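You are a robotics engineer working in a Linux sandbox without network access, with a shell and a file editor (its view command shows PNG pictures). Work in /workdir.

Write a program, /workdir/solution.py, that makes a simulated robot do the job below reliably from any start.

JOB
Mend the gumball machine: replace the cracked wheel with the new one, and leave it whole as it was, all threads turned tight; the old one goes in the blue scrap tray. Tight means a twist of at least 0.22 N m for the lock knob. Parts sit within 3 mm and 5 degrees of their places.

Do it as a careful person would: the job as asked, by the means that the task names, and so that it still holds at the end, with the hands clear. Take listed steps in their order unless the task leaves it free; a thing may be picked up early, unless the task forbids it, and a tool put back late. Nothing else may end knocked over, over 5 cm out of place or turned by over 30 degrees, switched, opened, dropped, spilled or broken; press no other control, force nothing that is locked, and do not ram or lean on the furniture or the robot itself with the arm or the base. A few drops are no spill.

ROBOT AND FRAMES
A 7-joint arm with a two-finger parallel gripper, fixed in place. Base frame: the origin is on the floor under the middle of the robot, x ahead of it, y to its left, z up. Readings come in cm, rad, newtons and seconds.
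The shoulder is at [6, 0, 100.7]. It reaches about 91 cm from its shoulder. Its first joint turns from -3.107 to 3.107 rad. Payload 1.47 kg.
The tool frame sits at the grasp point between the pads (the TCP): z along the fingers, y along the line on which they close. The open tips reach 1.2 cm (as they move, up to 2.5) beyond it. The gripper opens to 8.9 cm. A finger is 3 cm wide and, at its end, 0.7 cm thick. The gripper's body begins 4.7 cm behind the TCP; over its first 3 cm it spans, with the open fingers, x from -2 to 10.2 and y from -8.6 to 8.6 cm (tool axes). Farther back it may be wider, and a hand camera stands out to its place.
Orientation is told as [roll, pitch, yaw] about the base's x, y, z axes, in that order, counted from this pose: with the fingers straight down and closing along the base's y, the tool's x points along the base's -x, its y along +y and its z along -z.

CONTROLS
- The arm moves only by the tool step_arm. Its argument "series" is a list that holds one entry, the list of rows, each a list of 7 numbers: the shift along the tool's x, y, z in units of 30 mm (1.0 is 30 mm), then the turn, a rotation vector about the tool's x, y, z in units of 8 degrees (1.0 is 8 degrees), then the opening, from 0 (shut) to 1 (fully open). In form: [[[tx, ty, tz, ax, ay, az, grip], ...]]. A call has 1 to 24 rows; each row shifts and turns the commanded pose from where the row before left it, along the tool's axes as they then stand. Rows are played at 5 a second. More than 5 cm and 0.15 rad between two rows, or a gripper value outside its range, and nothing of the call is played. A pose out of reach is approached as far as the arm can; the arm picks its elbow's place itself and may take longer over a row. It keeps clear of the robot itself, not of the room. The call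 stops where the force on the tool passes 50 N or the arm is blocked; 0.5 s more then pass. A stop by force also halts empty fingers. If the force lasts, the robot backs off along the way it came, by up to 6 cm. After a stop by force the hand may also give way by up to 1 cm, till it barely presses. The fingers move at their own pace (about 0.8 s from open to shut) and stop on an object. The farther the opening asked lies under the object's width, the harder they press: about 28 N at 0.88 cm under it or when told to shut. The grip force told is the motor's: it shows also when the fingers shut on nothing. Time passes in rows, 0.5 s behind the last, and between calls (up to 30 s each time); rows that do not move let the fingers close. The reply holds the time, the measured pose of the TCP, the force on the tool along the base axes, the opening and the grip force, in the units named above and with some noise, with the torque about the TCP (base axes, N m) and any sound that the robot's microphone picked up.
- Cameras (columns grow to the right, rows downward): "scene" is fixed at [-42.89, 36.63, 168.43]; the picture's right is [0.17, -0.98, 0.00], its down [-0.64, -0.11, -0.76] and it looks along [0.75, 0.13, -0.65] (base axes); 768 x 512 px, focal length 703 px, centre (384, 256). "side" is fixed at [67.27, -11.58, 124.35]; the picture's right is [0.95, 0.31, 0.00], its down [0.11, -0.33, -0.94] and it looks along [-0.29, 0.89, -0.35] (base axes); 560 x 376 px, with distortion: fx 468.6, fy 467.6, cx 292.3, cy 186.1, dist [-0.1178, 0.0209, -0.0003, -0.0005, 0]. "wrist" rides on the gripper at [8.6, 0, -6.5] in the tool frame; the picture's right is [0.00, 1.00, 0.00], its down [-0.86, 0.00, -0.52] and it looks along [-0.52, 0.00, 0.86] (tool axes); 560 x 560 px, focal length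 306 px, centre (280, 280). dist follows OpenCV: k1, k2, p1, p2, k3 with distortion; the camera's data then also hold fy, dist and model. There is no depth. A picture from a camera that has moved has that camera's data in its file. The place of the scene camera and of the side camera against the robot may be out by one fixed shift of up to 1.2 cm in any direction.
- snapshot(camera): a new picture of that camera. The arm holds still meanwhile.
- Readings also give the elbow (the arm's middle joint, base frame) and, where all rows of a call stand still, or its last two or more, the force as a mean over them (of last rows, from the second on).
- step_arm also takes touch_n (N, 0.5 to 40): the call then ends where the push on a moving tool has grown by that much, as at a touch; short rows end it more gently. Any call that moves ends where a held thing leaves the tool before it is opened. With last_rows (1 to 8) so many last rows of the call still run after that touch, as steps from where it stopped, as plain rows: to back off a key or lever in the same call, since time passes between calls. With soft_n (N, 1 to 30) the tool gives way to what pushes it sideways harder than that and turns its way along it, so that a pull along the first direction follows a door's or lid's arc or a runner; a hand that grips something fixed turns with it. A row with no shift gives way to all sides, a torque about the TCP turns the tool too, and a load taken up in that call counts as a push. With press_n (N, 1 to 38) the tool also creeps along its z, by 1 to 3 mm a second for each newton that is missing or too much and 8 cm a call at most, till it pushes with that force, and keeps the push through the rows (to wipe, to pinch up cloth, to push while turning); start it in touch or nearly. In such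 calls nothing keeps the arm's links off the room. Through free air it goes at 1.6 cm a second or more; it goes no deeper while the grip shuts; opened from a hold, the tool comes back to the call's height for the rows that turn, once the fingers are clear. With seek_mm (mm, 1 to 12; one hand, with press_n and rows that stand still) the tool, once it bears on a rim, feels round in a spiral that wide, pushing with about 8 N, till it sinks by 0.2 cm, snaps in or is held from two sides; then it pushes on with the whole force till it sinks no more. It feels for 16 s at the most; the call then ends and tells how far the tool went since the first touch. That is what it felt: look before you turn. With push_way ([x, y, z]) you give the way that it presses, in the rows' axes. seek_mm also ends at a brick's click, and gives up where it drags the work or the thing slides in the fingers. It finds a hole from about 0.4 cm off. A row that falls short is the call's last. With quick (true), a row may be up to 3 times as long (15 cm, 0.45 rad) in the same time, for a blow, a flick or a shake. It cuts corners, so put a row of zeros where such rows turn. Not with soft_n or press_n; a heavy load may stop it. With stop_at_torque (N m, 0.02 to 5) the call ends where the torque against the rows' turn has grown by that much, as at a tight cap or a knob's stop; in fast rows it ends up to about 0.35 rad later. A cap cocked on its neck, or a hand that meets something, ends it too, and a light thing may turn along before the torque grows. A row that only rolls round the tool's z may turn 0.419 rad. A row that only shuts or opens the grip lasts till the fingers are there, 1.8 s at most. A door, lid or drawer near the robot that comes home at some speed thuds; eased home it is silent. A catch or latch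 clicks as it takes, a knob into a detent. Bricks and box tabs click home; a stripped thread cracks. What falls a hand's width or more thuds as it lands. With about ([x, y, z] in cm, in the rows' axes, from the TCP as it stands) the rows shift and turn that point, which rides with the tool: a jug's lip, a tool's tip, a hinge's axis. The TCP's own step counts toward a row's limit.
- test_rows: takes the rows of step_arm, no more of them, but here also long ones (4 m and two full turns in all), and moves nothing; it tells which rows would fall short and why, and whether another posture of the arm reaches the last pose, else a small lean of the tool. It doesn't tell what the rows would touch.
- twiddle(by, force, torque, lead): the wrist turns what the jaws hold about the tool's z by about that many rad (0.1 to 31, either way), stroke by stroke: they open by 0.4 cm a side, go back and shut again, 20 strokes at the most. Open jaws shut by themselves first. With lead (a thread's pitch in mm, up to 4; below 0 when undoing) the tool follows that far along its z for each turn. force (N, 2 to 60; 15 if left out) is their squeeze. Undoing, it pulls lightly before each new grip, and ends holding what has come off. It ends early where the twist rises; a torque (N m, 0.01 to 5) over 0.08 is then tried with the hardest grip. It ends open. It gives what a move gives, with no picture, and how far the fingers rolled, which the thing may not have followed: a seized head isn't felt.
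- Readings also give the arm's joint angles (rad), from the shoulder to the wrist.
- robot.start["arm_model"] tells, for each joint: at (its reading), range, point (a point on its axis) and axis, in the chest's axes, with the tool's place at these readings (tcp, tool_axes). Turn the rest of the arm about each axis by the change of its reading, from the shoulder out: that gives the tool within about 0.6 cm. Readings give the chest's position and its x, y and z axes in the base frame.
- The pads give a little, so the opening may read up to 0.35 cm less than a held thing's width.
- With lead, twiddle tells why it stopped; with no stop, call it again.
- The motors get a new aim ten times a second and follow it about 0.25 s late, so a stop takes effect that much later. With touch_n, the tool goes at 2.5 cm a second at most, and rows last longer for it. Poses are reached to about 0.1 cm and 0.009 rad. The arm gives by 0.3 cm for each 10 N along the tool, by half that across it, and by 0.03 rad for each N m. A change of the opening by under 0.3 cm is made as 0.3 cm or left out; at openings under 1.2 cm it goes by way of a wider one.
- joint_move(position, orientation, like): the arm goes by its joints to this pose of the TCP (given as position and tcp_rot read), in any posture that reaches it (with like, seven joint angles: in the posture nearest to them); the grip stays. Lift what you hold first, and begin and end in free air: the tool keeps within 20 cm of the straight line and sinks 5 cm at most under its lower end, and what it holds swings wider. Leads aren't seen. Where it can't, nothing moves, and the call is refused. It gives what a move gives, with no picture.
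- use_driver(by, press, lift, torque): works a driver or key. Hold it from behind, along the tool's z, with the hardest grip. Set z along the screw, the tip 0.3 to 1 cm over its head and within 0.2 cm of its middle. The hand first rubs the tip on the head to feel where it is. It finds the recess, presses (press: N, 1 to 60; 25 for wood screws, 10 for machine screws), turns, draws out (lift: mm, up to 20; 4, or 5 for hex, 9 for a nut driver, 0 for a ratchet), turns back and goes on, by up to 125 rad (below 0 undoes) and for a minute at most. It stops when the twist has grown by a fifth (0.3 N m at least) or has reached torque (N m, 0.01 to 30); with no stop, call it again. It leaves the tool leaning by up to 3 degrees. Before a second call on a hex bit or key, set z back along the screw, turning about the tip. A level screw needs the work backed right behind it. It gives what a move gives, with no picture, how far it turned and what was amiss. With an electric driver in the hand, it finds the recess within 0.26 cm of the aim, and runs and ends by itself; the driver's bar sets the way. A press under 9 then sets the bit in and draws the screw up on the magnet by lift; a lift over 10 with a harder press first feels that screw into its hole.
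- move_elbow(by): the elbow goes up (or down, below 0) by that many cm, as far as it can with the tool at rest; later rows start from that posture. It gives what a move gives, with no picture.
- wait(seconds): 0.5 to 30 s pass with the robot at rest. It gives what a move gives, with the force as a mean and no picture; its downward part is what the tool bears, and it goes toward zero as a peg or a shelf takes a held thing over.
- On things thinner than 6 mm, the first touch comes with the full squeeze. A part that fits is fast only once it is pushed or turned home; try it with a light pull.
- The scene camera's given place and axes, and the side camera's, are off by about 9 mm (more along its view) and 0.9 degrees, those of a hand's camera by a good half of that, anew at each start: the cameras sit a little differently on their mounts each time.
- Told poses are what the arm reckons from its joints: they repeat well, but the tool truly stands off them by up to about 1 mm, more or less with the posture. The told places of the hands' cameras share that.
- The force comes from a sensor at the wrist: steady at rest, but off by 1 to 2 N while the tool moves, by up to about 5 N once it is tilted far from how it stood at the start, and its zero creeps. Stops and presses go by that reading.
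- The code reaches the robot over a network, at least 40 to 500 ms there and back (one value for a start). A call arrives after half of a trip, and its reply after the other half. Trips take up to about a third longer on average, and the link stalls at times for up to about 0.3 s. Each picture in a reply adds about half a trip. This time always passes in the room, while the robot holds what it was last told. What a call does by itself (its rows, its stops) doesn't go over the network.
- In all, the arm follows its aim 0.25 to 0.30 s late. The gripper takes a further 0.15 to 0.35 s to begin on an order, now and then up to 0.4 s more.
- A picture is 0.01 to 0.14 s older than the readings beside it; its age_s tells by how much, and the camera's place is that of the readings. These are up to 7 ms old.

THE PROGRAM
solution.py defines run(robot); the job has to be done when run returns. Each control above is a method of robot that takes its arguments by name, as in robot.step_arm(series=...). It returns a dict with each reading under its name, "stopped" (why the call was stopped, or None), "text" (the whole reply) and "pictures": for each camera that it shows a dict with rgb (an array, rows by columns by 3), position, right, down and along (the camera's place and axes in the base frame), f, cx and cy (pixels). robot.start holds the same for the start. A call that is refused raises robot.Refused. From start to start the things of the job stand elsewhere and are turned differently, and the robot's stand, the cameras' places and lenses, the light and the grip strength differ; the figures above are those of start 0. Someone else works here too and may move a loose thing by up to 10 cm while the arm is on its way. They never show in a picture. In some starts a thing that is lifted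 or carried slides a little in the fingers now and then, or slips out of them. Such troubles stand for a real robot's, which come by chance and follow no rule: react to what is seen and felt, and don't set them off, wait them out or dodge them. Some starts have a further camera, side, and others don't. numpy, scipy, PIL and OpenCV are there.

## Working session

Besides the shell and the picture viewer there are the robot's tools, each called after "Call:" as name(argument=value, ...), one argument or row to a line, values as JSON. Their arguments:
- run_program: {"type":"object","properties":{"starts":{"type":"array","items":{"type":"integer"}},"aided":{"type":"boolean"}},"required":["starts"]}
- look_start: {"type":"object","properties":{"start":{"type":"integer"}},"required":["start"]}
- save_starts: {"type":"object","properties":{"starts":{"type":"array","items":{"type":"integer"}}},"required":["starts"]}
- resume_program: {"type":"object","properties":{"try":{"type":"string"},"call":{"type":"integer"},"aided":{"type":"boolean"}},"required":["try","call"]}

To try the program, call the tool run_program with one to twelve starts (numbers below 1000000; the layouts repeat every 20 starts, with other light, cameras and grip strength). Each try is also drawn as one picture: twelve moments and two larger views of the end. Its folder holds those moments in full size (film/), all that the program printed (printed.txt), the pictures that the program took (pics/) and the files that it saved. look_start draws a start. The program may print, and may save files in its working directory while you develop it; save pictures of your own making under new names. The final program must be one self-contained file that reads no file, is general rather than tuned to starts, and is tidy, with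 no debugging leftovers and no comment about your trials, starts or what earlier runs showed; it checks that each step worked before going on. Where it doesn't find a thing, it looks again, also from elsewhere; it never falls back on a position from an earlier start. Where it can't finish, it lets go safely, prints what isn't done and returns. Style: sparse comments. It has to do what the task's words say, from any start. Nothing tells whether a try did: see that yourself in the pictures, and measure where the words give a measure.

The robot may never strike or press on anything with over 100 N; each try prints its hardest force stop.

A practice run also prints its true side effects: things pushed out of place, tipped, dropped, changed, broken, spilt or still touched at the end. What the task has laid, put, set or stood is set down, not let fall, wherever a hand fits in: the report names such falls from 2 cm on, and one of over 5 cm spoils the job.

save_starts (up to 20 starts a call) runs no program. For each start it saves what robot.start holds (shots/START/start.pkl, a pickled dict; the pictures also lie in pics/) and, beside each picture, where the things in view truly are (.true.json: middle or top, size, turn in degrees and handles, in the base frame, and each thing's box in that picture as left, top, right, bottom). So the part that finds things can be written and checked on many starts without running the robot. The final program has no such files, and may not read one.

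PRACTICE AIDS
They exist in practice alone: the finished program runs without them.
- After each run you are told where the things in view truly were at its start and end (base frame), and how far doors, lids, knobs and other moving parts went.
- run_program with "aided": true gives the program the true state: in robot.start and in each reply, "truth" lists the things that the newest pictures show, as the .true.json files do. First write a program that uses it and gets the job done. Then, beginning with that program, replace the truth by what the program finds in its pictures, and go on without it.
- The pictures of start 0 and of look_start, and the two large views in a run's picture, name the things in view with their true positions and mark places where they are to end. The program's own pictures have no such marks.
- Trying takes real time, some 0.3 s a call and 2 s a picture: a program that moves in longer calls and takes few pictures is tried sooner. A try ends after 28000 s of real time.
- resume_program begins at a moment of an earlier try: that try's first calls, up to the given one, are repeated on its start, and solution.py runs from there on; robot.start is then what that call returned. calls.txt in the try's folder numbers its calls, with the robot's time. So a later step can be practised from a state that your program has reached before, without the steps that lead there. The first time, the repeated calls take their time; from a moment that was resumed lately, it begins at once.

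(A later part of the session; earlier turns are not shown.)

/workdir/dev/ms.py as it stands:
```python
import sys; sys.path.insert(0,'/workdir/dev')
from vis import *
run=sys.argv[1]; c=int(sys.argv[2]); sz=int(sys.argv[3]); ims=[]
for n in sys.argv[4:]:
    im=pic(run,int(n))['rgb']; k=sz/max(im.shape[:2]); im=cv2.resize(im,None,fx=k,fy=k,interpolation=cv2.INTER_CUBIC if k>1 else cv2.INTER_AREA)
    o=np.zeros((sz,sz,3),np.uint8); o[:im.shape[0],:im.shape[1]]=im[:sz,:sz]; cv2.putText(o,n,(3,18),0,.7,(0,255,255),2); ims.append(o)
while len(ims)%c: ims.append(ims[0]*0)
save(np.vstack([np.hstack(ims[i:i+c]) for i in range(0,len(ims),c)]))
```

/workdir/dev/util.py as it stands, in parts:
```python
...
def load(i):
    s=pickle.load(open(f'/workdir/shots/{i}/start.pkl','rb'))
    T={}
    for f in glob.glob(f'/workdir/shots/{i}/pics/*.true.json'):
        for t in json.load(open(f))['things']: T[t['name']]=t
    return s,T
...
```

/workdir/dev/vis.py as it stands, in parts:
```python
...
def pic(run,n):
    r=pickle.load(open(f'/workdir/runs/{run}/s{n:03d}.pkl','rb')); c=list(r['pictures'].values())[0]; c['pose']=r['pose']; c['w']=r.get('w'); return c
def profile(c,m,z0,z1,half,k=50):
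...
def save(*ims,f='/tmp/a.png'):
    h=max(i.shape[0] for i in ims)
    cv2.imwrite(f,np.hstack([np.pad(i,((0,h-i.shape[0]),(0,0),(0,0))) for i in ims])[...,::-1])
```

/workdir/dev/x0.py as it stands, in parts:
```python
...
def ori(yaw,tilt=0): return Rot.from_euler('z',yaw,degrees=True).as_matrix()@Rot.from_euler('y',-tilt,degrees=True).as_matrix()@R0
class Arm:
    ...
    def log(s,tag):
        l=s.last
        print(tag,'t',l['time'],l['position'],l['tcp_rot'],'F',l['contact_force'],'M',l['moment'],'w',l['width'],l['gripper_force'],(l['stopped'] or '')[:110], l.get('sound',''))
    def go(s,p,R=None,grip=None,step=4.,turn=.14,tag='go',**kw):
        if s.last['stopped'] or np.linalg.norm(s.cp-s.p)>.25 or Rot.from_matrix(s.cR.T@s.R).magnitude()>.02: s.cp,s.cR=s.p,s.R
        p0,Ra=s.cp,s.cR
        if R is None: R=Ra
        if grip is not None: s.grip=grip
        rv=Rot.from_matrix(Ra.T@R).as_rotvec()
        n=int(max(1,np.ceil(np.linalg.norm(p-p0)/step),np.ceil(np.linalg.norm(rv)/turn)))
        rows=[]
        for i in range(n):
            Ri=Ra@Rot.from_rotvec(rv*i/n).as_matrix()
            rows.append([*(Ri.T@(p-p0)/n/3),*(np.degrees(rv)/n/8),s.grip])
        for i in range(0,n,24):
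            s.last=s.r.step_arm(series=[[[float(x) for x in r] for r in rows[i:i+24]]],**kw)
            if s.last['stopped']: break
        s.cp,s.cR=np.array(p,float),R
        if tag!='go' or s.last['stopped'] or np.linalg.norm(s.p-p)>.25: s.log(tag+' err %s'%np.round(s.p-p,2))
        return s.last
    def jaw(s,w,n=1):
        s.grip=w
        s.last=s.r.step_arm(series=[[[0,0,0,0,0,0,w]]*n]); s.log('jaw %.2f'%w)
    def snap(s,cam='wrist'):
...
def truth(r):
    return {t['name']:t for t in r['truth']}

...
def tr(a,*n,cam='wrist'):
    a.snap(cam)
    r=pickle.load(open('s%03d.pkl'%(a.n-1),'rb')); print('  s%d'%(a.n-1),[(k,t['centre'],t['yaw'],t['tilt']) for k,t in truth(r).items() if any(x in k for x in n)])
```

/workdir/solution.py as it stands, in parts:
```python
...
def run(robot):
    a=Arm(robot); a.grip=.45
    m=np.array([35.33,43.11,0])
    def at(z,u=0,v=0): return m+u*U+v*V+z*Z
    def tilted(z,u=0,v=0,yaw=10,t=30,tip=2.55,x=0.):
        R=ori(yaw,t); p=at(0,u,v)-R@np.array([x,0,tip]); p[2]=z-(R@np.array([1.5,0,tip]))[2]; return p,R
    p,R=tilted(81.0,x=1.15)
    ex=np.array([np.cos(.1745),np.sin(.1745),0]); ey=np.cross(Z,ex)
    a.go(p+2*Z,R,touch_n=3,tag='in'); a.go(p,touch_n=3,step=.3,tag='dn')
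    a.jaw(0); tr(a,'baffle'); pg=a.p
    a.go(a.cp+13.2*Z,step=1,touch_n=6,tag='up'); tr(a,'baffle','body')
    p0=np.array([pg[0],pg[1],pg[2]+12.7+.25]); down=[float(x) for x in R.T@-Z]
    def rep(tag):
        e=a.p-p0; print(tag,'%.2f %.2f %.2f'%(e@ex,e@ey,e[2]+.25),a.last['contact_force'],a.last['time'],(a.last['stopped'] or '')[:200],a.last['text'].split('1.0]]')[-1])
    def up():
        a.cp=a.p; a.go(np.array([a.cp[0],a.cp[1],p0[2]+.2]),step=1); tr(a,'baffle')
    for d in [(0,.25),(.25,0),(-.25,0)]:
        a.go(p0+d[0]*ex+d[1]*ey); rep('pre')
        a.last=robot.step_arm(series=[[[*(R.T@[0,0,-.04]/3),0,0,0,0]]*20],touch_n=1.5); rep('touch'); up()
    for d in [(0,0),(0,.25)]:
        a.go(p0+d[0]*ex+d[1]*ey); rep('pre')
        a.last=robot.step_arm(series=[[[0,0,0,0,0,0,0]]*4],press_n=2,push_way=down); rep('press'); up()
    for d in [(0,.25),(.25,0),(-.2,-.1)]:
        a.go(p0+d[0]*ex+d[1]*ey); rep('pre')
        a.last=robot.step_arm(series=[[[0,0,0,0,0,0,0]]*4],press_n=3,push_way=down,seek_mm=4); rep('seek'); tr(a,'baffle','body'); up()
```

```bash
cd /workdir; sed -n '108,116p' runs/009_start6/calls.txt | tr '\n' ';'; cat >> dev/x0.py <<'E'
m=np.array([35.33,43.11,0])
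def at(z,u=0,v=0): return m+u*U+v*V+z*Z
def tilted(z,xy,yaw=10,t=30,tip=2.55,x=1.15):
    R=ori(yaw,t); p=np.array([xy[0],xy[1],0])-R@np.array([x,0,tip]); p[2]=z-(R@np.array([1.5,0,tip]))[2]; return p,R
def short(a,tag): print(tag,a.last['position'],a.last['contact_force'],a.last['width'],(a.last['stopped'] or '')[:30])
def down(a,d,step=.05,n=1.5,tag='down'):
    a.go(a.cp-d*Z,step=step,touch_n=n,tag='q'); short(a,tag)
    if a.last['stopped']: a.cp=a.p
    return a.last['stopped']
def thread(a,p,R):
    a.go(p+.25*Z,R)
    if down(a,.9,tag='enter'):
        a.last=a.r.step_arm(series=[[[0,0,0,0,0,0,a.grip]]*4],press_n=3,push_way=[float(x) for x in R.T@-Z],seek_mm=4); a.cp=a.p; short(a,'seek')
E
sed -i "s/if tag!='go' or s.last\['stopped'\] or np.linalg.norm(s.p-p)>.25:/if tag!='q' and (tag!='go' or s.last['stopped'] or np.linalg.norm(s.p-p)>.25):/; s/; s.log('jaw %.2f'%w)/; print('jaw',s.last['width'],s.last['contact_force'])/" dev/x0.py
cat > dev/e8.py <<'E'
def run(robot):
    a=Arm(robot); a.grip=0
    B=at(0,13,14); 
    a.go(a.cp+Z); p,R=tilted(96,B,25); a.go(p,R); a.go(a.cp-20.5*Z); down(a,2,.2,2,'baffle set'); zb=a.cp[2]; a.jaw(.4); a.go(a.cp+5*Z); tr(a,'baffle'); a.go(a.cp+17*Z)
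    a.go(at(104,-2),ori(10)); tr(a,'crack'); a.go(at(98)); tr(a,'crack')
    p,R=tilted(79.3,m); a.go(p+14*Z,R,grip=.36); tr(a,'crack'); a.go(p+3*Z,touch_n=3); tr(a,'crack'); down(a,3,.3,2); a.jaw(0); tr(a,'crack'); pw=a.p
    a.go(a.cp+17*Z,step=2,touch_n=6); tr(a,'crack','body')
    p,R=tilted(97,(8.7,63.5),55); a.go(p,R); a.go(a.cp-18*Z); tr(a,'crack'); down(a,4.5,.3,2,'tray'); a.jaw(.4); a.go(a.cp+6*Z); tr(a,'crack'); a.go(a.cp+4*Z)
    p,R=tilted(74.7,(25.4,56.8),42-120+60); p,R=tilted(74.7,(25.4,56.8),-22); a.go(p+11*Z,R); tr(a,'new'); a.go(p+3*Z,touch_n=3); tr(a,'new'); down(a,3,.3,2); a.jaw(0); tr(a,'new')
    a.go(a.cp+22*Z); p,R=tilted(79.3,m); a.go(p+17.5*Z,R); tr(a,'new')
    thread(a,p+14.8*Z,R); tr(a,'new'); a.go(np.array([*a.cp[:2],p[2]+1]),step=1,touch_n=4,tag='slide'); down(a,2,.1,2,'seat'); a.jaw(.36); tr(a,'new'); a.go(a.cp+16*Z); tr(a,'new')
    p,R=tilted(96,B,25); a.go(p,R); a.go(np.array([*p[:2],zb+3])); tr(a,'baffle'); down(a,3,.3,2); a.jaw(0); a.go(a.cp+22*Z)
    p,R=tilted(81,m); a.go(p+15.5*Z,R); tr(a,'baffle'); thread(a,p+12.7*Z,R); a.go(np.array([*a.cp[:2],p[2]+1]),step=1,touch_n=4,tag='slide'); down(a,2,.1,2,'seat'); a.jaw(.36); tr(a,'baffle'); a.go(a.cp+16*Z); tr(a,'baffle')
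E
cat dev/x0.py dev/e8.py > solution.py
```

```text
108 471.0 s step_arm;109 472.3 s step_arm;110 474.6 s step_arm;111 476.2 s step_arm;112 476.5 s snapshot;113 482.8 s step_arm;114 483.1 s snapshot;115 484.3 s step_arm;116 488.1 s step_arm;
```

Call:
resume_program(
  try="009_start6",
  call=113,
  aided=true,
)

```text
start 6: the program ran to its end; ended at 596 s after 64 calls; force stops 1, the hardest at 50 N; side effects: gm body was pushed out of place; picture: runs/010_start6/film.png
truly, at the start (base frame, cm): new wheel middle [25.4, 56.8, 75.0], turned -77.0 degrees; baffle plate middle [35.3, 43.1, 81.5], turned -45.0 degrees; clear globe middle [35.3, 43.1, 85.9], turned -45.0 degrees; globe lid middle [35.3, 43.1, 91.3], turned -45.0 degrees; lock knob middle [35.3, 43.1, 93.4], turned -45.0 degrees; cracked wheel middle [35.3, 43.1, 79.6], turned -45.0 degrees; blue scrap tray top [8.7, 63.5, 74.4], turned -44.0 degrees; machine body middle [35.0, 42.8, 83.7], turned -45.0 degrees
truly, at the end (base frame, cm): new wheel middle [25.4, 56.8, 75.0], turned -77.0 degrees; baffle plate middle [35.4, 43.1, 74.9], turned -51.0 degrees; clear globe middle [48.2, 51.6, 78.9], turned -45.0 degrees; globe lid middle [13.4, 53.7, 75.0], turned -45.0 degrees; lock knob middle [20.3, 46.6, 75.0], turned -150.0 degrees; cracked wheel middle [8.8, 63.7, 81.8], turned -9.0 degrees; blue scrap tray top [8.6, 63.8, 74.4], turned -45.0 degrees; machine body middle [8.7, 63.2, 85.9], turned -9.0 degrees; blue scrap tray middle [8.6, 63.8, 75.1], turned -45.0 degrees
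, 79.6], -45.0, 0)]
go err [  0.     0.02 -17.  ] t 512.8 [35.06, 43.09, 83.91] [0.002, -0.527, 0.178] F [0.4, 0.2, -0.1] M [0.08, 0.02, 0.08] w 0.6 26.0 stopped in row 1: the force on the tool changed by as much as was asked; the commanded pose now lies on the ro 
  s6 [('cracked wheel', [35.3, 43.1, 79.6], -45.0, 0), ('machine body', [34.9, 42.7, 83.7], -45.0, 0)]
go err [ 0.12 -0.   -0.38] t 516.1 [8.66, 63.27, 99.58] [-0.009, -0.513, 0.962] F [0.2, 0.5, -19.6] M [-0.14, 0.05, -0.03] w 0.55 26.4  
go err [ 0.42  0.71 12.66] t 517.6 [8.96, 63.98, 94.62] [0.005, -0.545, 0.948] F [-1.0, -3.7, -5.9] M [-0.1, -0.1, -0.04] w 0.55 26.0 stopped in row 4: the force on the tool passed its limit at 50 N (the readings are from after the stop); the c 
  s7 [('cracked wheel', [8.8, 63.7, 81.8], -10.0, 0)]
tray [8.98, 63.87, 94.64] [-0.7, 0.2, -12.2] 0.55 stopped in row 3: the force on
jaw 3.61 [-0.6, -0.7, 0.0]
  s8 [('cracked wheel', [8.8, 63.7, 81.8], -10.0, 0)]
  s9 [('new wheel', [25.4, 56.8, 75.0], -77.0, 0)]
go err [-0.1   0.18  1.18] t 532.8 [25.04, 57.08, 81.84] [0.0, -0.516, -0.386] F [0.1, -1.0, 0.6] M [0.06, 0.11, 0.12] w 3.61 0.1 stopped in row 2: the force on the tool changed by as much as was asked; the commanded pose now lies on the ro 
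  s10 [('new wheel', [25.4, 56.8, 75.0], -77.0, 0)]
down [25.04, 57.11, 81.83] [0.2, -1.2, 1.1] 3.61 stopped in row 2: the force on
jaw 0.0 [0.1, -0.6, 0.4]
  s11 [('new wheel', [25.4, 56.8, 75.0], -77.0, 0)]
  s12 [('new wheel', [25.4, 56.8, 75.0], -77.0, 0)]
enter [35.02, 43.03, 96.5] [-0.1, -1.3, 0.0] 0.0 
  s13 [('new wheel', [25.4, 56.8, 75.0], -77.0, 0)]
slide err [ 0.03 -0.07  0.12] t 553.2 [35.09, 42.99, 83.38] [-0.002, -0.527, 0.178] F [0.1, -1.2, 0.3] M [0.09, 0.1, 0.1] w 0.0 21.2  
seat [35.11, 43.03, 81.32] [0.0, -1.2, 0.4] 0.0 
jaw 3.2 [-0.1, -1.0, 0.1]
  s14 [('new wheel', [25.4, 56.8, 75.0], -77.0, 0)]
  s15 [('new wheel', [25.4, 56.8, 75.0], -77.0, 0)]
  s16 [('baffle plate', [34.6, 62.1, 74.9], -30.0, 0)]
down [34.44, 62.05, 77.41] [-0.2, -1.0, 0.3] 3.2 
jaw 1.77 [-0.2, -0.8, 0.3]
  s17 [('baffle plate', [35.2, 43.0, 97.0], -46.0, 0)]
enter [35.07, 42.92, 96.11] [-0.3, -0.9, -0.8] 1.77 
slide err [ 0.14 -0.08  0.08] t 587.1 [35.2, 42.98, 85.04] [-0.003, -0.531, 0.176] F [0.0, -1.0, -0.9] M [0.08, 0.07, 0.1] w 1.77 25.3  
seat [35.21, 43.04, 83.0] [0.2, -1.0, -0.5] 1.77 
jaw 3.2 [0.3, -1.0, 0.4]
  s18 [('baffle plate', [35.4, 43.1, 74.9], -51.0, 0)]
  s19 [('baffle plate', [35.4, 43.1, 74.9], -51.0, 0)]
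```

```bash
cd /workdir; head -14 runs/010_start6/printed.txt | cut -c1-220; sed -n '113,136p' runs/010_start6/calls.txt | tr '\n' ';'; python3 dev/ms.py 010_start6 3 560 2 4 5
```

```text
baffle set [34.42, 62.06, 77.29] [-0.6, -1.3, -0.2] 1.77 stopped in row 8: the force on
jaw 3.61 [-0.1, -1.0, -0.4]
  s0 [('baffle plate', [34.6, 62.1, 74.9], -30.0, 0)]
  s1 [('cracked wheel', [35.4, 43.1, 79.6], -45.0, 0)]
  s2 [('cracked wheel', [35.4, 43.1, 79.6], -45.0, 0)]
  s3 [('cracked wheel', [35.4, 43.1, 79.6], -45.0, 0)]
  s4 [('cracked wheel', [35.4, 43.1, 79.6], -45.0, 0)]
down [35.06, 43.07, 83.91] [-0.8, -1.4, 0.3] 3.2 stopped in row 7: the force on
jaw 0.6 [-0.2, -0.1, -0.1]
  s5 [('cracked wheel', [35.3, 43.1, 79.6], -45.0, 0)]
go err [  0.     0.02 -17.  ] t 512.8 [35.06, 43.09, 83.91] [0.002, -0.527, 0.178] F [0.4, 0.2, -0.1] M [0.08, 0.02, 0.08] w 0.6 26.0 stopped in row 1: the force on the tool changed by as much as was asked; the commanded
  s6 [('cracked wheel', [35.3, 43.1, 79.6], -45.0, 0), ('machine body', [34.9, 42.7, 83.7], -45.0, 0)]
go err [ 0.12 -0.   -0.38] t 516.1 [8.66, 63.27, 99.58] [-0.009, -0.513, 0.962] F [0.2, 0.5, -19.6] M [-0.14, 0.05, -0.03] w 0.55 26.4  
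go err [ 0.42  0.71 12.66] t 517.6 [8.96, 63.98, 94.62] [0.005, -0.545, 0.948] F [-1.0, -3.7, -5.9] M [-0.1, -0.1, -0.04] w 0.55 26.0 stopped in row 4: the force on the tool passed its limit at 50 N (the readings are fro
113 482.8 s step_arm;114 483.9 s step_arm;115 485.7 s step_arm;116 487.7 s step_arm;117 490.1 s step_arm;118 491.8 s step_arm;119 493.1 s step_arm;120 493.4 s snapshot;121 495.4 s step_arm;122 497.5 s step_arm;123 497.8 s snapshot;124 499.1 s step_arm;125 499.4 s snapshot;126 501.2 s step_arm;127 501.5 s snapshot;128 506.9 s step_arm;129 507.2 s snapshot;130 509.5 s step_arm;131 511.1 s step_arm;132 511.4 s snapshot;133 512.8 s step_arm;134 513.1 s snapshot;135 516.1 s step_arm;136 517.6 s step_arm;
```

View /tmp/a.png

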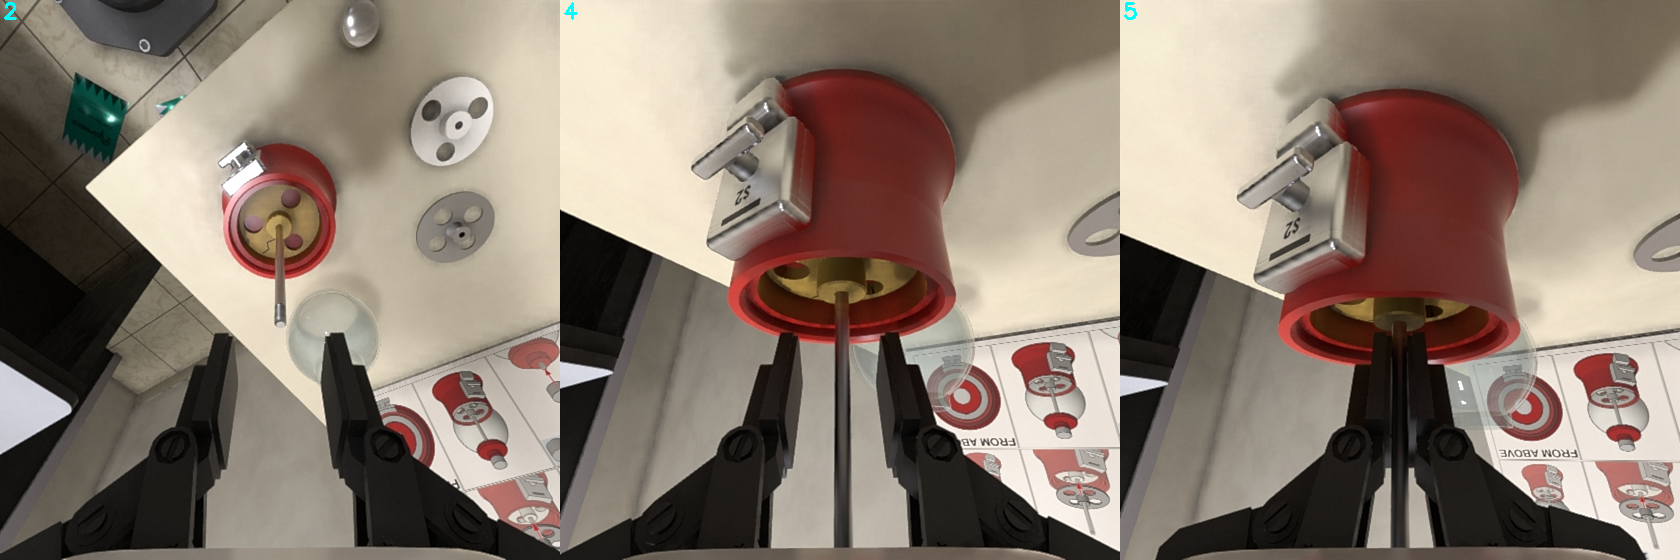

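```bash
cd /workdir; cat > dev/hand.py <<'E'
import sys; sys.path.insert(0,'dev')
from vis import *; from util import *
R0=np.diag([-1.,1,-1])
def pj(c,P):
    P=np.asarray(P,float)-c['position']; z=P@np.array(c['along']); x=P@np.array(c['right'])/z; y=P@np.array(c['down'])/z
    if 'dist' in c:
        k=c['dist']; r=x*x+y*y; g=1+k[0]*r+k[1]*r*r; x=x*g; y=y*g
    return np.stack([x*c['f']+c['cx'],y*c.get('fy',c['f'])+c['cy']],-1)
L=[]
for i in range(20):
    s,T=load(i); p=np.array(s['position'])
    for n,c in s['pictures'].items():
        if n=='wrist': continue
        d=p+[0,0,8]-c['position']; D=np.linalg.norm(d); uv=pj(c,[p,p+[0,0,18]])
        if uv.min()>0 and uv[:,0].max()<c['rgb'].shape[1] and d@c['along']>0: L.append((abs(d[1])/D,abs(d[0])/D,i,n,c,p,D))
ims=[]
def show(e,ax):
    _,_,i,n,c,p,D=e; k=18
    Zz,X=np.meshgrid(np.arange(-28,4,1/k),np.arange(-12,13,1/k),indexing='ij')
    uv=pj(c,p+X[...,None]*R0[:,ax]+Zz[...,None]*R0[:,2]).astype('f'); im=cv2.remap(c['rgb'],uv[...,0],uv[...,1],cv2.INTER_CUBIC)
    for z in range(-28,4,2):
        cv2.putText(im,str(z),(0,(z+28)*k+4),0,.35,(0,0,255))
        for x in range(-12,13,2): cv2.circle(im,((x+12)*k,(z+28)*k),1 if x else 2,(0,255,0),-1)
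    print(i,n,round(e[ax],2),D); return im
for e in sorted(L,key=lambda e:-e[0])[:3]: ims.append(show(e,0))
for e in sorted(L,key=lambda e:-e[1])[:1]: ims.append(show(e,1))
save(*ims)
E
python3 dev/hand.py
```

```text
2 side 1.0 127.2659895651623
6 side 1.0 95.81642708846954
19 side 0.68 138.4948742733824
3 side 1.0 112.08831964125432
```

View /tmp/a.png

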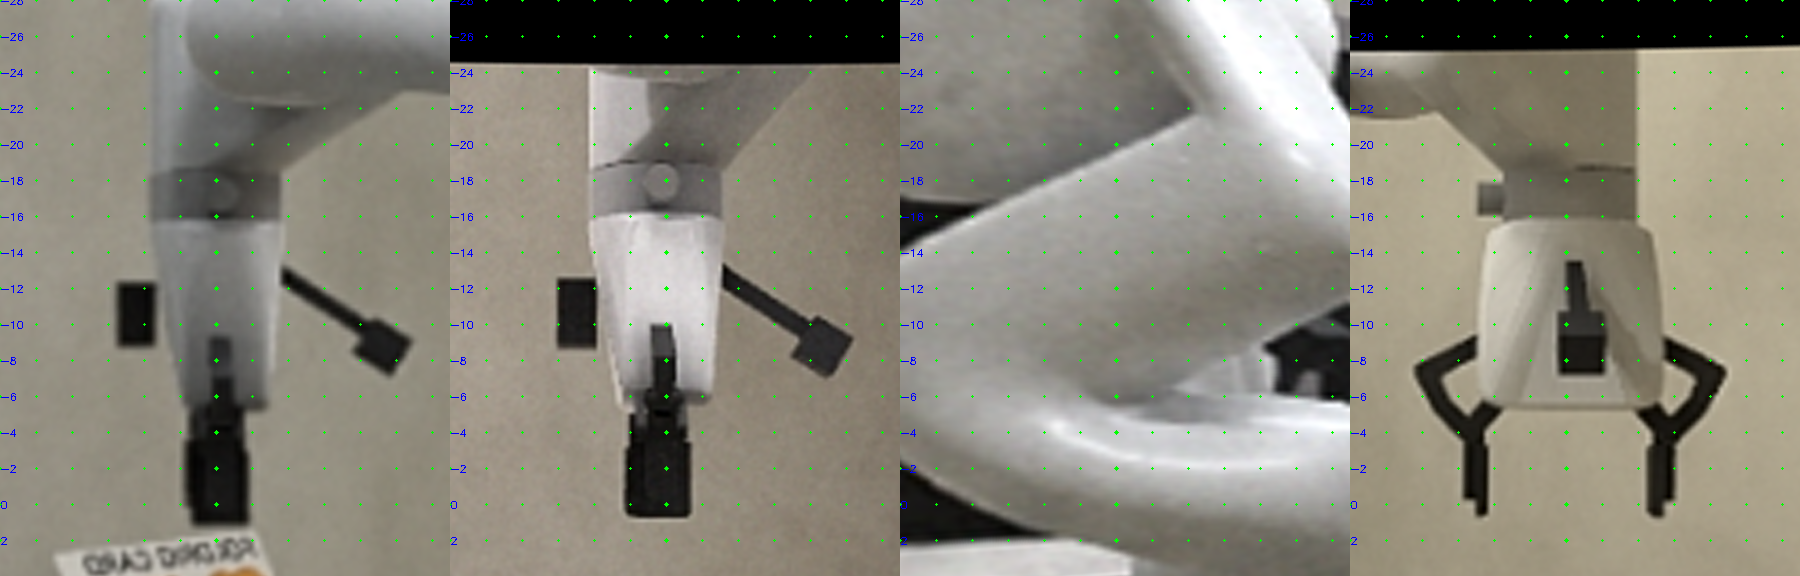

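```bash
cd /workdir; sed -i 's/def tilted(z,xy,yaw=10,t=30/def tilted(z,xy,yaw=10,t=38/' dev/x0.py; python3 - <<'E'
s=open('dev/e8.py').read().split('\n')
s=s[:3]+["    zb=77.3"]+s[5:]
s='\n'.join(s).replace('a.grip=0\n','a.grip=.4\n').replace("pw=a.p","assert a.last['width']>1.5")
open('dev/e9.py','w').write(s)
E
cat dev/x0.py dev/e9.py > solution.py
```

```text
(no output)
```

Call:
resume_program(
  try="010_start6",
  call=124,
  aided=true,
)

```text
start 6: the program ran to its end; ended at 604 s after 53 calls; force stops 0; side effects: none; picture: runs/011_start6/film.png
truly, at the start (base frame, cm): new wheel middle [25.4, 56.8, 75.0], turned -77.0 degrees; baffle plate middle [35.3, 43.1, 81.5], turned -45.0 degrees; clear globe middle [35.3, 43.1, 85.9], turned -45.0 degrees; globe lid middle [35.3, 43.1, 91.3], turned -45.0 degrees; lock knob middle [35.3, 43.1, 93.4], turned -45.0 degrees; cracked wheel middle [35.3, 43.1, 79.6], turned -45.0 degrees; blue scrap tray top [8.7, 63.5, 74.4], turned -44.0 degrees; machine body middle [35.0, 42.8, 83.7], turned -45.0 degrees
truly, at the end (base frame, cm): new wheel middle [35.3, 43.1, 79.6], turned -49.0 degrees; baffle plate middle [35.4, 43.1, 81.5], turned -46.0 degrees; clear globe middle [48.2, 51.6, 78.9], turned -45.0 degrees; globe lid middle [13.4, 53.7, 75.0], turned -45.0 degrees; lock knob middle [20.3, 46.6, 75.0], turned -150.0 degrees; cracked wheel middle [8.8, 63.7, 75.4], turned -1.0 degrees; blue scrap tray top [8.7, 63.5, 74.4], turned -44.0 degrees; machine body middle [35.0, 42.7, 83.7], turned -45.0 degrees; blue scrap tray middle [8.7, 63.5, 75.1], turned -44.0 degrees
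  s0 [('cracked wheel', [35.4, 43.1, 79.6], -45.0, 0)]
  s1 [('cracked wheel', [35.4, 43.1, 79.6], -45.0, 0)]
down [34.68, 43.01, 82.23] [-0.1, -1.1, 0.1] 3.2 
jaw 2.16 [-0.3, -0.5, 0.2]
  s2 [('cracked wheel', [35.3, 43.1, 79.6], -45.0, 0)]
  s3 [('cracked wheel', [35.3, 43.1, 96.6], -45.0, 0), ('machine body', [35.0, 42.7, 83.7], -45.0, 0)]
  s4 [('cracked wheel', [8.8, 63.6, 79.2], -1.0, 0)]
tray [8.42, 63.13, 78.05] [-0.8, -1.1, 0.5] 2.16 stopped in row 15: the force o
jaw 3.56 [-0.6, -1.0, 0.0]
  s5 [('cracked wheel', [8.8, 63.7, 75.4], -1.0, 0)]
  s6 [('new wheel', [25.4, 56.8, 75.0], -77.0, 0)]
  s7 [('new wheel', [25.4, 56.8, 75.0], -77.0, 0)]
down [24.81, 56.97, 77.67] [0.2, -0.8, 0.5] 3.56 
jaw 2.16 [0.4, -0.6, 0.6]
  s8 [('new wheel', [25.3, 56.7, 75.0], -77.0, 0)]
  s9 [('new wheel', [35.1, 42.9, 97.1], -45.0, 0)]
enter [34.68, 42.81, 97.07] [0.0, -1.4, 0.5] 2.16 stopped in row 8: the force on
seek [34.81, 43.03, 92.64] [0.6, -1.1, 0.5] 2.16 
  s10 [('new wheel', [35.3, 43.1, 90.0], -46.0, 3)]
slide err [-0.03  0.01  6.93] t 567.2 [34.78, 43.04, 90.16] [0.016, -0.672, 0.171] F [0.0, -1.5, -0.4] M [0.02, 0.08, 0.1] w 2.16 25.8 stopped in row 4: the force on the tool changed by as much as was asked; the commanded pose now lies on the ro 
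seat [34.78, 43.04, 90.15] [0.0, -1.6, 0.1] 2.16 stopped in row 2: the force on
jaw 3.15 [-0.1, -1.6, 0.4]
  s11 [('new wheel', [35.3, 43.1, 79.6], -49.0, 0)]
  s12 [('new wheel', [35.3, 43.1, 79.6], -49.0, 0)]
  s13 [('baffle plate', [34.6, 62.1, 74.9], -30.0, 0)]
down [34.16, 61.96, 77.28] [-0.1, -1.5, 0.4] 3.15 
jaw 1.77 [-0.1, -1.6, 0.5]
  s14 [('baffle plate', [35.3, 43.2, 97.0], -45.0, 0)]
enter [34.83, 43.03, 95.95] [-0.2, -1.4, -0.6] 1.77 
slide err [ 0.13  0.07 -0.14] t 596.9 [34.81, 43.06, 84.79] [-0.002, -0.665, 0.176] F [0.1, -1.3, -0.5] M [0.07, 0.13, 0.14] w 1.77 25.5  
seat [34.87, 43.06, 84.02] [0.1, -1.2, 0.5] 1.77 stopped in row 10: the force o
jaw 3.2 [0.0, -1.3, 0.1]
  s15 [('baffle plate', [35.4, 43.1, 81.5], -46.0, 0)]
  s16 [('baffle plate', [35.4, 43.1, 81.5], -46.0, 0)]
```

```bash
cd /workdir; tail -2 runs/011_start6/calls.txt | tr '\n' ';'; cat > dev/e10.py <<'E'
def run(robot):
    a=Arm(robot); a.grip=.8
    G=(48.2,51.6)
    p,R=tilted(82.6,G,10,20,2.27,.5); a.go(p+17*Z,R); a.go(p+6*Z); tr(a,'globe'); a.go(p+1*Z); down(a,1,.3,2); a.jaw(.42); tr(a,'globe')
    a.go(a.cp+21*Z); p,R=tilted(89.6,m,10,20,2.27,.5); a.go(p+14*Z); tr(a,'clear'); a.go(p+2*Z); tr(a,'clear')
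    ex=np.array([np.cos(.1745),np.sin(.1745),0]); ey=np.cross(Z,ex)
    for d in [(0,.35),(0,.2),(.2,0),(0,0)]:
        a.go(p+1.3*Z+d[0]*ex+d[1]*ey); down(a,1.8,.08,1.5,str(d)); tr(a,'clear')
        if d!=(0,0): a.go(a.cp+1.2*Z)
    a.jaw(.8); tr(a,'clear'); a.go(a.cp+6*Z)
    p,R=tilted(75.2,(13.4,53.7),0,20,2.55,.8); a.go(p+22*Z,R,grip=.45); a.go(p+3*Z); tr(a,'lid'); a.go(p+Z); down(a,1,.3,2); a.jaw(0); tr(a,'lid'); a.go(a.cp+20*Z)
    p,R=tilted(91.5,m,0,20,2.55,.8); a.go(p+4.5*Z); tr(a,'lid'); 
    a.go(p+3.3*Z); 
    for i in range(3): 
        if down(a,1.3,.07,1.5,'lid'): break
    tr(a,'lid'); a.jaw(.45); tr(a,'lid'); a.go(a.cp+5*Z)
    R=ori(-60); a.go(np.array([20.3,46.6,100]),R); a.go(np.array([20.3,46.6,80])); tr(a,'knob'); a.go(np.array([20.3,46.6,76.9]),step=1); a.jaw(0); tr(a,'knob'); a.go(a.cp+21*Z); a.go(at(98)); tr(a,'knob')
    a.go(at(96.7)); down(a,1.2,.05,1.5,'knob'); tr(a,'knob')
E
cat dev/x0.py dev/e10.py > solution.py
```

```text
176 603.3 s step_arm;177 603.7 s snapshot;
```

Call:
resume_program(
  try="011_start6",
  call=176,
  aided=true,
)

```text
start 6: the program ran to its end; ended at 699 s after 60 calls; force stops 0; side effects: gm knob is still touched; picture: runs/012_start6/film.png
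truly, at the start (base frame, cm): new wheel middle [25.4, 56.8, 75.0], turned -77.0 degrees; baffle plate middle [35.3, 43.1, 81.5], turned -45.0 degrees; clear globe middle [35.3, 43.1, 85.9], turned -45.0 degrees; globe lid middle [35.3, 43.1, 91.3], turned -45.0 degrees; lock knob middle [35.3, 43.1, 93.4], turned -45.0 degrees; cracked wheel middle [35.3, 43.1, 79.6], turned -45.0 degrees; blue scrap tray top [8.7, 63.5, 74.4], turned -44.0 degrees; machine body middle [35.0, 42.8, 83.7], turned -45.0 degrees
truly, at the end (base frame, cm): new wheel middle [35.3, 43.1, 79.6], turned -49.0 degrees; baffle plate middle [35.4, 43.1, 81.5], turned -46.0 degrees; clear globe middle [35.3, 43.0, 85.9], turned -45.0 degrees; globe lid middle [35.4, 43.1, 91.3], turned -45.0 degrees; lock knob middle [35.3, 43.1, 94.0], turned -150.0 degrees; cracked wheel middle [8.8, 63.7, 75.4], turned -1.0 degrees; blue scrap tray top [8.7, 63.5, 74.4], turned -44.0 degrees; machine body middle [35.0, 42.8, 83.7], turned -45.0 degrees; blue scrap tray middle [8.7, 63.5, 75.1], turned -44.0 degrees; gumball machine leaflet middle [57.6, 79.9, 87.3], turned -49.0 degrees
  s0 [('clear globe', [48.2, 51.6, 78.9], -45.0, 0), ('globe lid', [13.4, 53.7, 75.0], -45.0, 0)]
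down [48.0, 51.48, 85.27] [-0.2, -0.7, 0.2] 7.08 
jaw 5.15 [-0.1, -0.7, 0.6]
  s1 [('clear globe', [48.2, 51.5, 78.9], -45.0, 0), ('globe lid', [13.4, 53.7, 75.0], -45.0, 0)]
  s2 [('clear globe', [35.3, 43.1, 99.9], -45.0, 0)]
  s3 [('clear globe', [35.3, 43.1, 87.8], -45.0, 0)]
(0, 0.35) [35.0, 43.48, 92.68] [0.0, -1.1, 0.4] 5.15 stopped in row 14: the force o
  s4 [('clear globe', [35.2, 43.5, 86.3], -45.0, 0)]
(0, 0.2) [34.97, 43.16, 92.48] [0.4, -0.7, -0.8] 5.15 stopped in row 16: the force o
  s5 [('clear globe', [35.2, 43.2, 86.1], -45.0, 0)]
(0.2, 0) [35.13, 43.12, 92.32] [0.2, -0.4, 0.5] 5.15 stopped in row 19: the force o
  s6 [('clear globe', [35.4, 43.1, 85.9], -45.0, 0)]
(0, 0) [35.03, 43.06, 92.31] [0.5, -0.7, 0.2] 5.15 stopped in row 18: the force o
  s7 [('clear globe', [35.2, 43.1, 85.9], -45.0, 0)]
jaw 7.13 [0.2, -0.7, 0.4]
  s8 [('clear globe', [35.3, 43.0, 85.9], -45.0, 0)]
  s9 [('globe lid', [13.4, 53.7, 75.0], -45.0, 0)]
down [13.19, 53.68, 78.03] [0.2, -0.5, 0.5] 4.0 
jaw 2.53 [0.1, -0.4, 0.6]
  s10 [('globe lid', [13.4, 53.7, 75.1], -45.0, 0)]
  s11 [('globe lid', [35.3, 43.1, 95.9], -45.0, 0)]
lid [35.12, 43.07, 96.61] [0.0, -0.8, -0.1] 2.53 
lid [35.13, 43.1, 95.36] [-0.2, -0.2, -0.1] 2.53 
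lid [35.11, 43.11, 94.38] [0.0, -0.3, 0.6] 2.53 stopped in row 19: the force o
  s12 [('globe lid', [35.3, 43.1, 91.3], -45.0, 0)]
jaw 3.96 [-0.1, -0.9, 0.3]
  s13 [('globe lid', [35.3, 43.1, 91.3], -45.0, 0)]
  s14 [('lock knob', [20.3, 46.6, 75.0], -150.0, 0)]
jaw 2.69 [-0.3, -0.1, 0.1]
  s15 [('lock knob', [20.4, 46.6, 75.0], -150.0, 1)]
  s16 [('lock knob', [35.4, 43.1, 96.1], -150.0, 1)]
knob [35.36, 43.12, 95.88] [0.3, -0.7, -0.7] 2.69 stopped in row 17: the force o
  s17 [('lock knob', [35.3, 43.1, 94.0], -150.0, 0)]
```

```bash
cd /workdir; tail -2 runs/012_start6/calls.txt | tr '\n' ';'; cat > dev/e11.py <<'E'
def run(robot):
    a=Arm(robot); a.grip=0
    for i in range(4):
        a.last=robot.twiddle(by=16,force=20,lead=1.0,torque=.3); a.log('tw'); print(a.last['text'].split('1.0]]')[-1].replace('\n','; '), [k for k in a.last][-5:] if i==0 else '')
        tr(a,'knob','body')
        if a.last['fingers rolled']<15: break
    a.cp,a.cR=a.p,a.R
    a.jaw(0); print(a.last['moment'],a.last['joint angles'])
    for i in range(14):
        a.last=robot.step_arm(series=[[[0,0,0,0,0,.25,0]]*2]); print(a.last['tcp_rot'][2],a.last['moment'][2],a.last.get('sound'),end='; ')
        if i%5==4: tr(a,'knob','body')
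        if abs(a.last['moment'][2])>.6: break
    tr(a,'knob','body')
E
cat dev/x0.py dev/e11.py > solution.py
```

```text
235 698.5 s step_arm;236 698.8 s snapshot;
```

Call:
resume_program(
  try="012_start6",
  call=235,
  aided=true,
)

```text
start 6: the program ran to its end; ended at 874 s after 24 calls; force stops 0; side effects: gm knob is still touched; picture: runs/013_start6/film.png
truly, at the start (base frame, cm): new wheel middle [25.4, 56.8, 75.0], turned -77.0 degrees; baffle plate middle [35.3, 43.1, 81.5], turned -45.0 degrees; clear globe middle [35.3, 43.1, 85.9], turned -45.0 degrees; globe lid middle [35.3, 43.1, 91.3], turned -45.0 degrees; lock knob middle [35.3, 43.1, 93.4], turned -45.0 degrees; cracked wheel middle [35.3, 43.1, 79.6], turned -45.0 degrees; blue scrap tray top [8.7, 63.5, 74.4], turned -44.0 degrees; machine body middle [35.0, 42.8, 83.7], turned -45.0 degrees
truly, at the end (base frame, cm): new wheel middle [35.3, 43.1, 79.6], turned -49.0 degrees; baffle plate middle [35.4, 43.1, 81.5], turned -46.0 degrees; clear globe middle [35.3, 43.1, 85.9], turned -45.0 degrees; globe lid middle [35.4, 43.1, 91.3], turned -45.0 degrees; lock knob middle [35.3, 43.1, 93.4], turned -176.0 degrees; cracked wheel middle [8.8, 63.7, 75.4], turned -1.0 degrees; blue scrap tray top [8.7, 63.5, 74.4], turned -44.0 degrees; machine body middle [35.0, 42.8, 83.7], turned -45.0 degrees; blue scrap tray middle [8.7, 63.5, 75.1], turned -44.0 degrees; gumball machine leaflet middle [57.6, 79.9, 87.3], turned -49.0 degrees
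tw t 752.0 [35.35, 43.2, 95.71] [0.007, 0.002, 1.803] F [-0.4, 0.0, 0.1] M [0.0, -0.04, 0.01] w 4.12 0.0  
; fingers rolled: 16.005; strokes: 6 ['chest axes', 'fingers rolled', 'strokes', 'truth', 'pictures']
  s0 [('lock knob', [35.3, 43.1, 93.7], 13.0, 0), ('machine body', [35.0, 42.8, 83.7], -45.0, 0)]
tw t 815.1 [35.35, 43.2, 95.57] [0.002, -0.014, 1.513] F [-0.2, 0.3, 0.2] M [-0.06, -0.01, 0.0] w 4.12 0.1  
; fingers rolled: 16.005; strokes: 6 
  s1 [('lock knob', [35.3, 43.1, 93.5], 178.0, 0), ('machine body', [35.0, 42.8, 83.7], -45.0, 0)]
tw t 853.0 [35.31, 43.19, 95.43] [-0.005, -0.01, 2.028] F [-0.2, 0.4, 0.5] M [-0.06, -0.01, 0.01] w 4.05 0.1 it turns too hard, or the strokes slip, at about 0.28 N m 
; fingers rolled: 5.585; strokes: 4; stopped: it turns too hard, or the strokes slip, at about 0.28 N m 
  s2 [('lock knob', [35.3, 43.1, 93.4], -171.0, 0), ('machine body', [35.0, 42.8, 83.7], -45.0, 0)]
jaw 2.69 [-0.1, 0.2, 0.4]
[-0.05, 0.03, 0.01] [0.688, 0.183, 0.305, 1.864, -0.056, 1.093, 2.128]
1.968 0.2 None; 1.896 0.21 None; 1.829 0.24 None; 1.758 0.23 None; 1.686 0.15 None;   s3 [('lock knob', [35.3, 43.1, 93.4], -173.0, 0), ('machine body', [35.0, 42.8, 83.7], -45.0, 0)]
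1.612 0.13 None; 1.54 0.12 None; 1.473 0.11 None; 1.403 0.14 None; 1.341 0.22 None;   s4 [('lock knob', [35.3, 43.1, 93.4], -173.0, 0), ('machine body', [35.0, 42.8, 83.7], -45.0, 0)]
1.267 0.23 None; 1.199 0.24 None; 1.127 0.27 None; 1.061 0.28 None;   s5 [('lock knob', [35.3, 43.1, 93.4], -176.0, 0), ('machine body', [35.0, 42.8, 83.7], -45.0, 0)]
```

```bash
cd /workdir; sed -n '235,241p' runs/013_start6/calls.txt | tr '\n' ';'; cat > dev/e12.py <<'E'
def run(robot):
    a=Arm(robot); a.grip=.45
    def kn(): return truth(a.last)['lock knob']['yaw']
    def roll(r,n,**k): a.last=robot.step_arm(series=[[[0,0,0,0,0,np.degrees(r)/8/n,a.grip]]*n],**k)
    a.go(at(95.3),ori(87)); roll(-.8,3); a.jaw(0); print(a.last['joint angles'],a.last['gripper_force'],kn())
    roll(4.7,15); print(a.last['moment'],kn(),a.last['contact_force'])
    a.jaw(.45); roll(-3.5,10); a.jaw(0)
    for i in range(40):
        roll(.05,1); print('%.2f %.2f %.0f %.2f'%(a.last['tcp_rot'][2],a.last['moment'][2],kn(),a.last['width']),end='; ')
    a.jaw(.45); print(kn()); a.jaw(0)
    for i in range(20):
        roll(-.03,1); print('%.2f %.2f %.0f'%(a.last['tcp_rot'][2],a.last['moment'][2],kn()),end='; ')
E
cat dev/x0.py dev/e12.py > solution.py
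```

```text
235 698.5 s step_arm;236 752.0 s twiddle;237 752.3 s snapshot;238 815.1 s twiddle;239 815.4 s snapshot;240 853.0 s twiddle;241 853.3 s snapshot;
```

Call:
resume_program(
  try="013_start6",
  call=239,
  aided=true,
)

```text
start 6: the program ran to its end; ended at 896 s after 69 calls; force stops 0; side effects: gm knob is still touched; picture: runs/014_start6/film.png
truly, at the start (base frame, cm): new wheel middle [25.4, 56.8, 75.0], turned -77.0 degrees; baffle plate middle [35.3, 43.1, 81.5], turned -45.0 degrees; clear globe middle [35.3, 43.1, 85.9], turned -45.0 degrees; globe lid middle [35.3, 43.1, 91.3], turned -45.0 degrees; lock knob middle [35.3, 43.1, 93.4], turned -45.0 degrees; cracked wheel middle [35.3, 43.1, 79.6], turned -45.0 degrees; blue scrap tray top [8.7, 63.5, 74.4], turned -44.0 degrees; machine body middle [35.0, 42.8, 83.7], turned -45.0 degrees
truly, at the end (base frame, cm): new wheel middle [35.5, 43.1, 79.6], turned -52.0 degrees; baffle plate middle [35.6, 43.0, 81.5], turned -48.0 degrees; clear globe middle [35.5, 43.0, 85.9], turned -47.0 degrees; globe lid middle [35.6, 43.1, 91.4], turned -47.0 degrees; lock knob middle [35.5, 43.1, 93.4], turned -20.0 degrees; cracked wheel middle [8.8, 63.7, 75.4], turned -1.0 degrees; blue scrap tray top [8.7, 63.5, 74.4], turned -44.0 degrees; machine body middle [35.1, 42.7, 83.7], turned -48.0 degrees; blue scrap tray middle [8.7, 63.5, 75.1], turned -44.0 degrees; gumball machine leaflet middle [57.6, 79.9, 87.3], turned -49.0 degrees
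jaw 2.69 [0.9, 1.0, 0.2]
[0.667, 0.195, 0.332, 1.852, -0.077, 1.108, 1.857] 25.8 178.0
[0.01, -0.06, 0.0] 60.0 [5.4, -0.5, 0.2]
jaw 4.0 [-0.3, 0.3, 0.3]
jaw 2.65 [1.6, -2.2, 0.2]
-2.58 0.04 57 2.65; -2.62 0.04 55 2.65; -2.68 0.03 52 2.65; -2.73 0.04 49 2.65; -2.78 0.04 46 2.65; -2.83 0.04 43 2.65; -2.88 0.04 40 2.65; -2.92 0.04 38 2.65; -2.97 0.05 35 2.65; -3.03 0.04 32 2.65; -3.08 0.04 29 2.65; -3.13 0.04 26 2.65; 3.11 0.04 23 2.65; 3.06 0.06 20 2.65; 3.01 0.06 18 2.65; 2.96 0.06 15 2.65; 2.91 0.06 12 2.65; 2.86 0.05 9 2.65; 2.81 0.05 6 2.65; 2.76 0.06 3 2.65; 2.71 0.06 0 2.65; 2.66 0.05 -2 2.65; 2.61 0.06 -5 2.65; 2.56 0.05 -8 2.65; 2.51 0.05 -11 2.65; 2.46 0.04 -14 2.65; 2.41 0.06 -17 2.65; 2.36 0.04 -19 2.65; 2.31 0.05 -22 2.65; 2.26 0.05 -25 2.65; 2.21 0.06 -28 2.65; 2.16 0.06 -31 2.65; 2.11 -0.01 -34 2.65; 2.06 0.06 -37 2.65; 2.01 0.06 -39 2.65; 1.96 0.05 -42 2.65; 1.91 0.07 -45 2.65; 1.86 0.06 -48 2.65; 1.81 0.03 -51 2.65; 1.76 0.05 -54 2.65; jaw 4.05 [-0.2, 0.1, 0.3]
-54.0
jaw 2.65 [4.2, 2.5, 0.4]
1.79 0.00 -52; 1.82 0.01 -50; 1.85 0.01 -49; 1.87 0.03 -47; 1.91 0.01 -45; 1.94 -0.01 -44; 1.96 0.00 -42; 2.00 0.00 -40; 2.03 -0.01 -38; 2.05 -0.01 -37; 2.09 -0.01 -35; 2.12 -0.01 -33; 2.15 0.00 -32; 2.18 -0.01 -30; 2.20 -0.01 -28; 2.24 -0.01 -27; 2.26 -0.01 -25; 2.29 -0.01 -23; 2.33 0.00 -21; 2.36 -0.01 -20;
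```

```bash
cd /workdir; cat > dev/e12.py <<'E'
def run(robot):
    a=Arm(robot); a.grip=.45
    def kn(): return truth(a.last)['lock knob']['yaw']
    def roll(r,n,**k): a.last=robot.step_arm(series=[[[0,0,0,0,0,np.degrees(r)/8/n,a.grip]]*n],**k)
    a.last=robot.twiddle(by=4.5,force=20,lead=1.0,torque=.3); print(kn(),a.last['stopped'],a.last['joint angles'])
    roll(-1-a.last['joint angles'][6],12); a.jaw(0); print(a.last['joint angles'],a.last['gripper_force'],kn())
    for i in range(45):
        roll(.05,1); print('%.2f %.2f %.0f'%(a.last['tcp_rot'][2],a.last['moment'][2],kn()),end='; ')
    print(a.last['contact_force'])
    a.jaw(.45); print(kn()); a.jaw(0)
    for i in range(20):
        roll(-.04,1); print('%.2f %.2f %.0f'%(a.last['tcp_rot'][2],a.last['moment'][2],kn()),end='; ')
E
cat dev/x0.py dev/e12.py > solution.py
```

```text
(no output)
```

Call:
resume_program(
  try="013_start6",
  call=239,
  aided=true,
)

```text
start 6: the program ran to its end; ended at 919 s after 70 calls; force stops 0; side effects: gm knob is still touched; picture: runs/015_start6/film.png
truly, at the start (base frame, cm): new wheel middle [25.4, 56.8, 75.0], turned -77.0 degrees; baffle plate middle [35.3, 43.1, 81.5], turned -45.0 degrees; clear globe middle [35.3, 43.1, 85.9], turned -45.0 degrees; globe lid middle [35.3, 43.1, 91.3], turned -45.0 degrees; lock knob middle [35.3, 43.1, 93.4], turned -45.0 degrees; cracked wheel middle [35.3, 43.1, 79.6], turned -45.0 degrees; blue scrap tray top [8.7, 63.5, 74.4], turned -44.0 degrees; machine body middle [35.0, 42.8, 83.7], turned -45.0 degrees
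truly, at the end (base frame, cm): new wheel middle [35.3, 43.1, 79.6], turned -49.0 degrees; baffle plate middle [35.4, 43.1, 81.5], turned -46.0 degrees; clear globe middle [35.3, 43.1, 85.9], turned -45.0 degrees; globe lid middle [35.4, 43.1, 91.3], turned -45.0 degrees; lock knob middle [35.3, 43.1, 93.4], turned -126.0 degrees; cracked wheel middle [8.8, 63.7, 75.4], turned -1.0 degrees; blue scrap tray top [8.7, 63.5, 74.4], turned -44.0 degrees; machine body middle [35.0, 42.8, 83.7], turned -45.0 degrees; blue scrap tray middle [8.7, 63.5, 75.1], turned -44.0 degrees; gumball machine leaflet middle [57.6, 79.9, 87.3], turned -49.0 degrees
-80.0 None [0.593, 0.192, 0.407, 1.859, -0.077, 1.101, 0.883]
jaw 2.69 [-0.4, -0.2, 0.4]
[0.435, 0.211, 0.578, 1.855, -0.113, 1.107, -0.97] 25.8 -80.0
-1.16 0.04 -82; -1.21 0.04 -85; -1.26 0.04 -88; -1.31 0.03 -91; -1.36 0.04 -94; -1.41 0.03 -97; -1.46 0.05 -99; -1.51 0.04 -103; -1.56 0.03 -105; -1.61 0.03 -108; -1.66 0.05 -111; -1.71 0.04 -114; -1.76 0.05 -117; -1.81 0.04 -120; -1.86 0.04 -122; -1.91 0.04 -125; -1.96 0.06 -128; -2.02 0.06 -131; -2.06 0.08 -134; -2.11 0.07 -137; -2.16 0.09 -139; -2.21 0.09 -142; -2.26 0.09 -145; -2.31 0.14 -148; -2.36 0.11 -150; -2.40 0.13 -153; -2.46 0.12 -156; -2.51 0.12 -159; -2.55 0.14 -162; -2.60 0.20 -164; -2.65 0.18 -166; -2.71 0.25 -167; -2.76 0.24 -169; -2.81 0.21 -169; -2.85 0.23 -170; -2.90 0.20 -170; -2.96 0.17 -170; -3.01 0.10 -171; -3.06 0.11 -171; -3.11 0.10 -171; 3.13 0.11 -171; 3.07 0.08 -171; 3.03 0.14 -171; 2.97 0.14 -171; 2.93 0.18 -171; [0.3, 0.2, 0.2]
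jaw 4.05 [0.3, 0.1, 0.0]
-171.0
jaw 2.69 [0.1, 0.0, 0.3]
2.96 -0.17 -169; 3.00 -0.15 -167; 3.04 -0.14 -165; 3.08 -0.11 -162; 3.12 -0.12 -160; -3.12 -0.10 -158; -3.09 -0.10 -156; -3.05 -0.09 -153; -3.00 -0.08 -151; -2.97 -0.11 -149; -2.92 -0.07 -146; -2.89 -0.06 -144; -2.85 -0.06 -142; -2.81 -0.06 -140; -2.77 -0.05 -137; -2.73 -0.04 -135; -2.68 -0.04 -133; -2.65 -0.04 -130; -2.61 -0.02 -128; -2.57 -0.02 -126;
```

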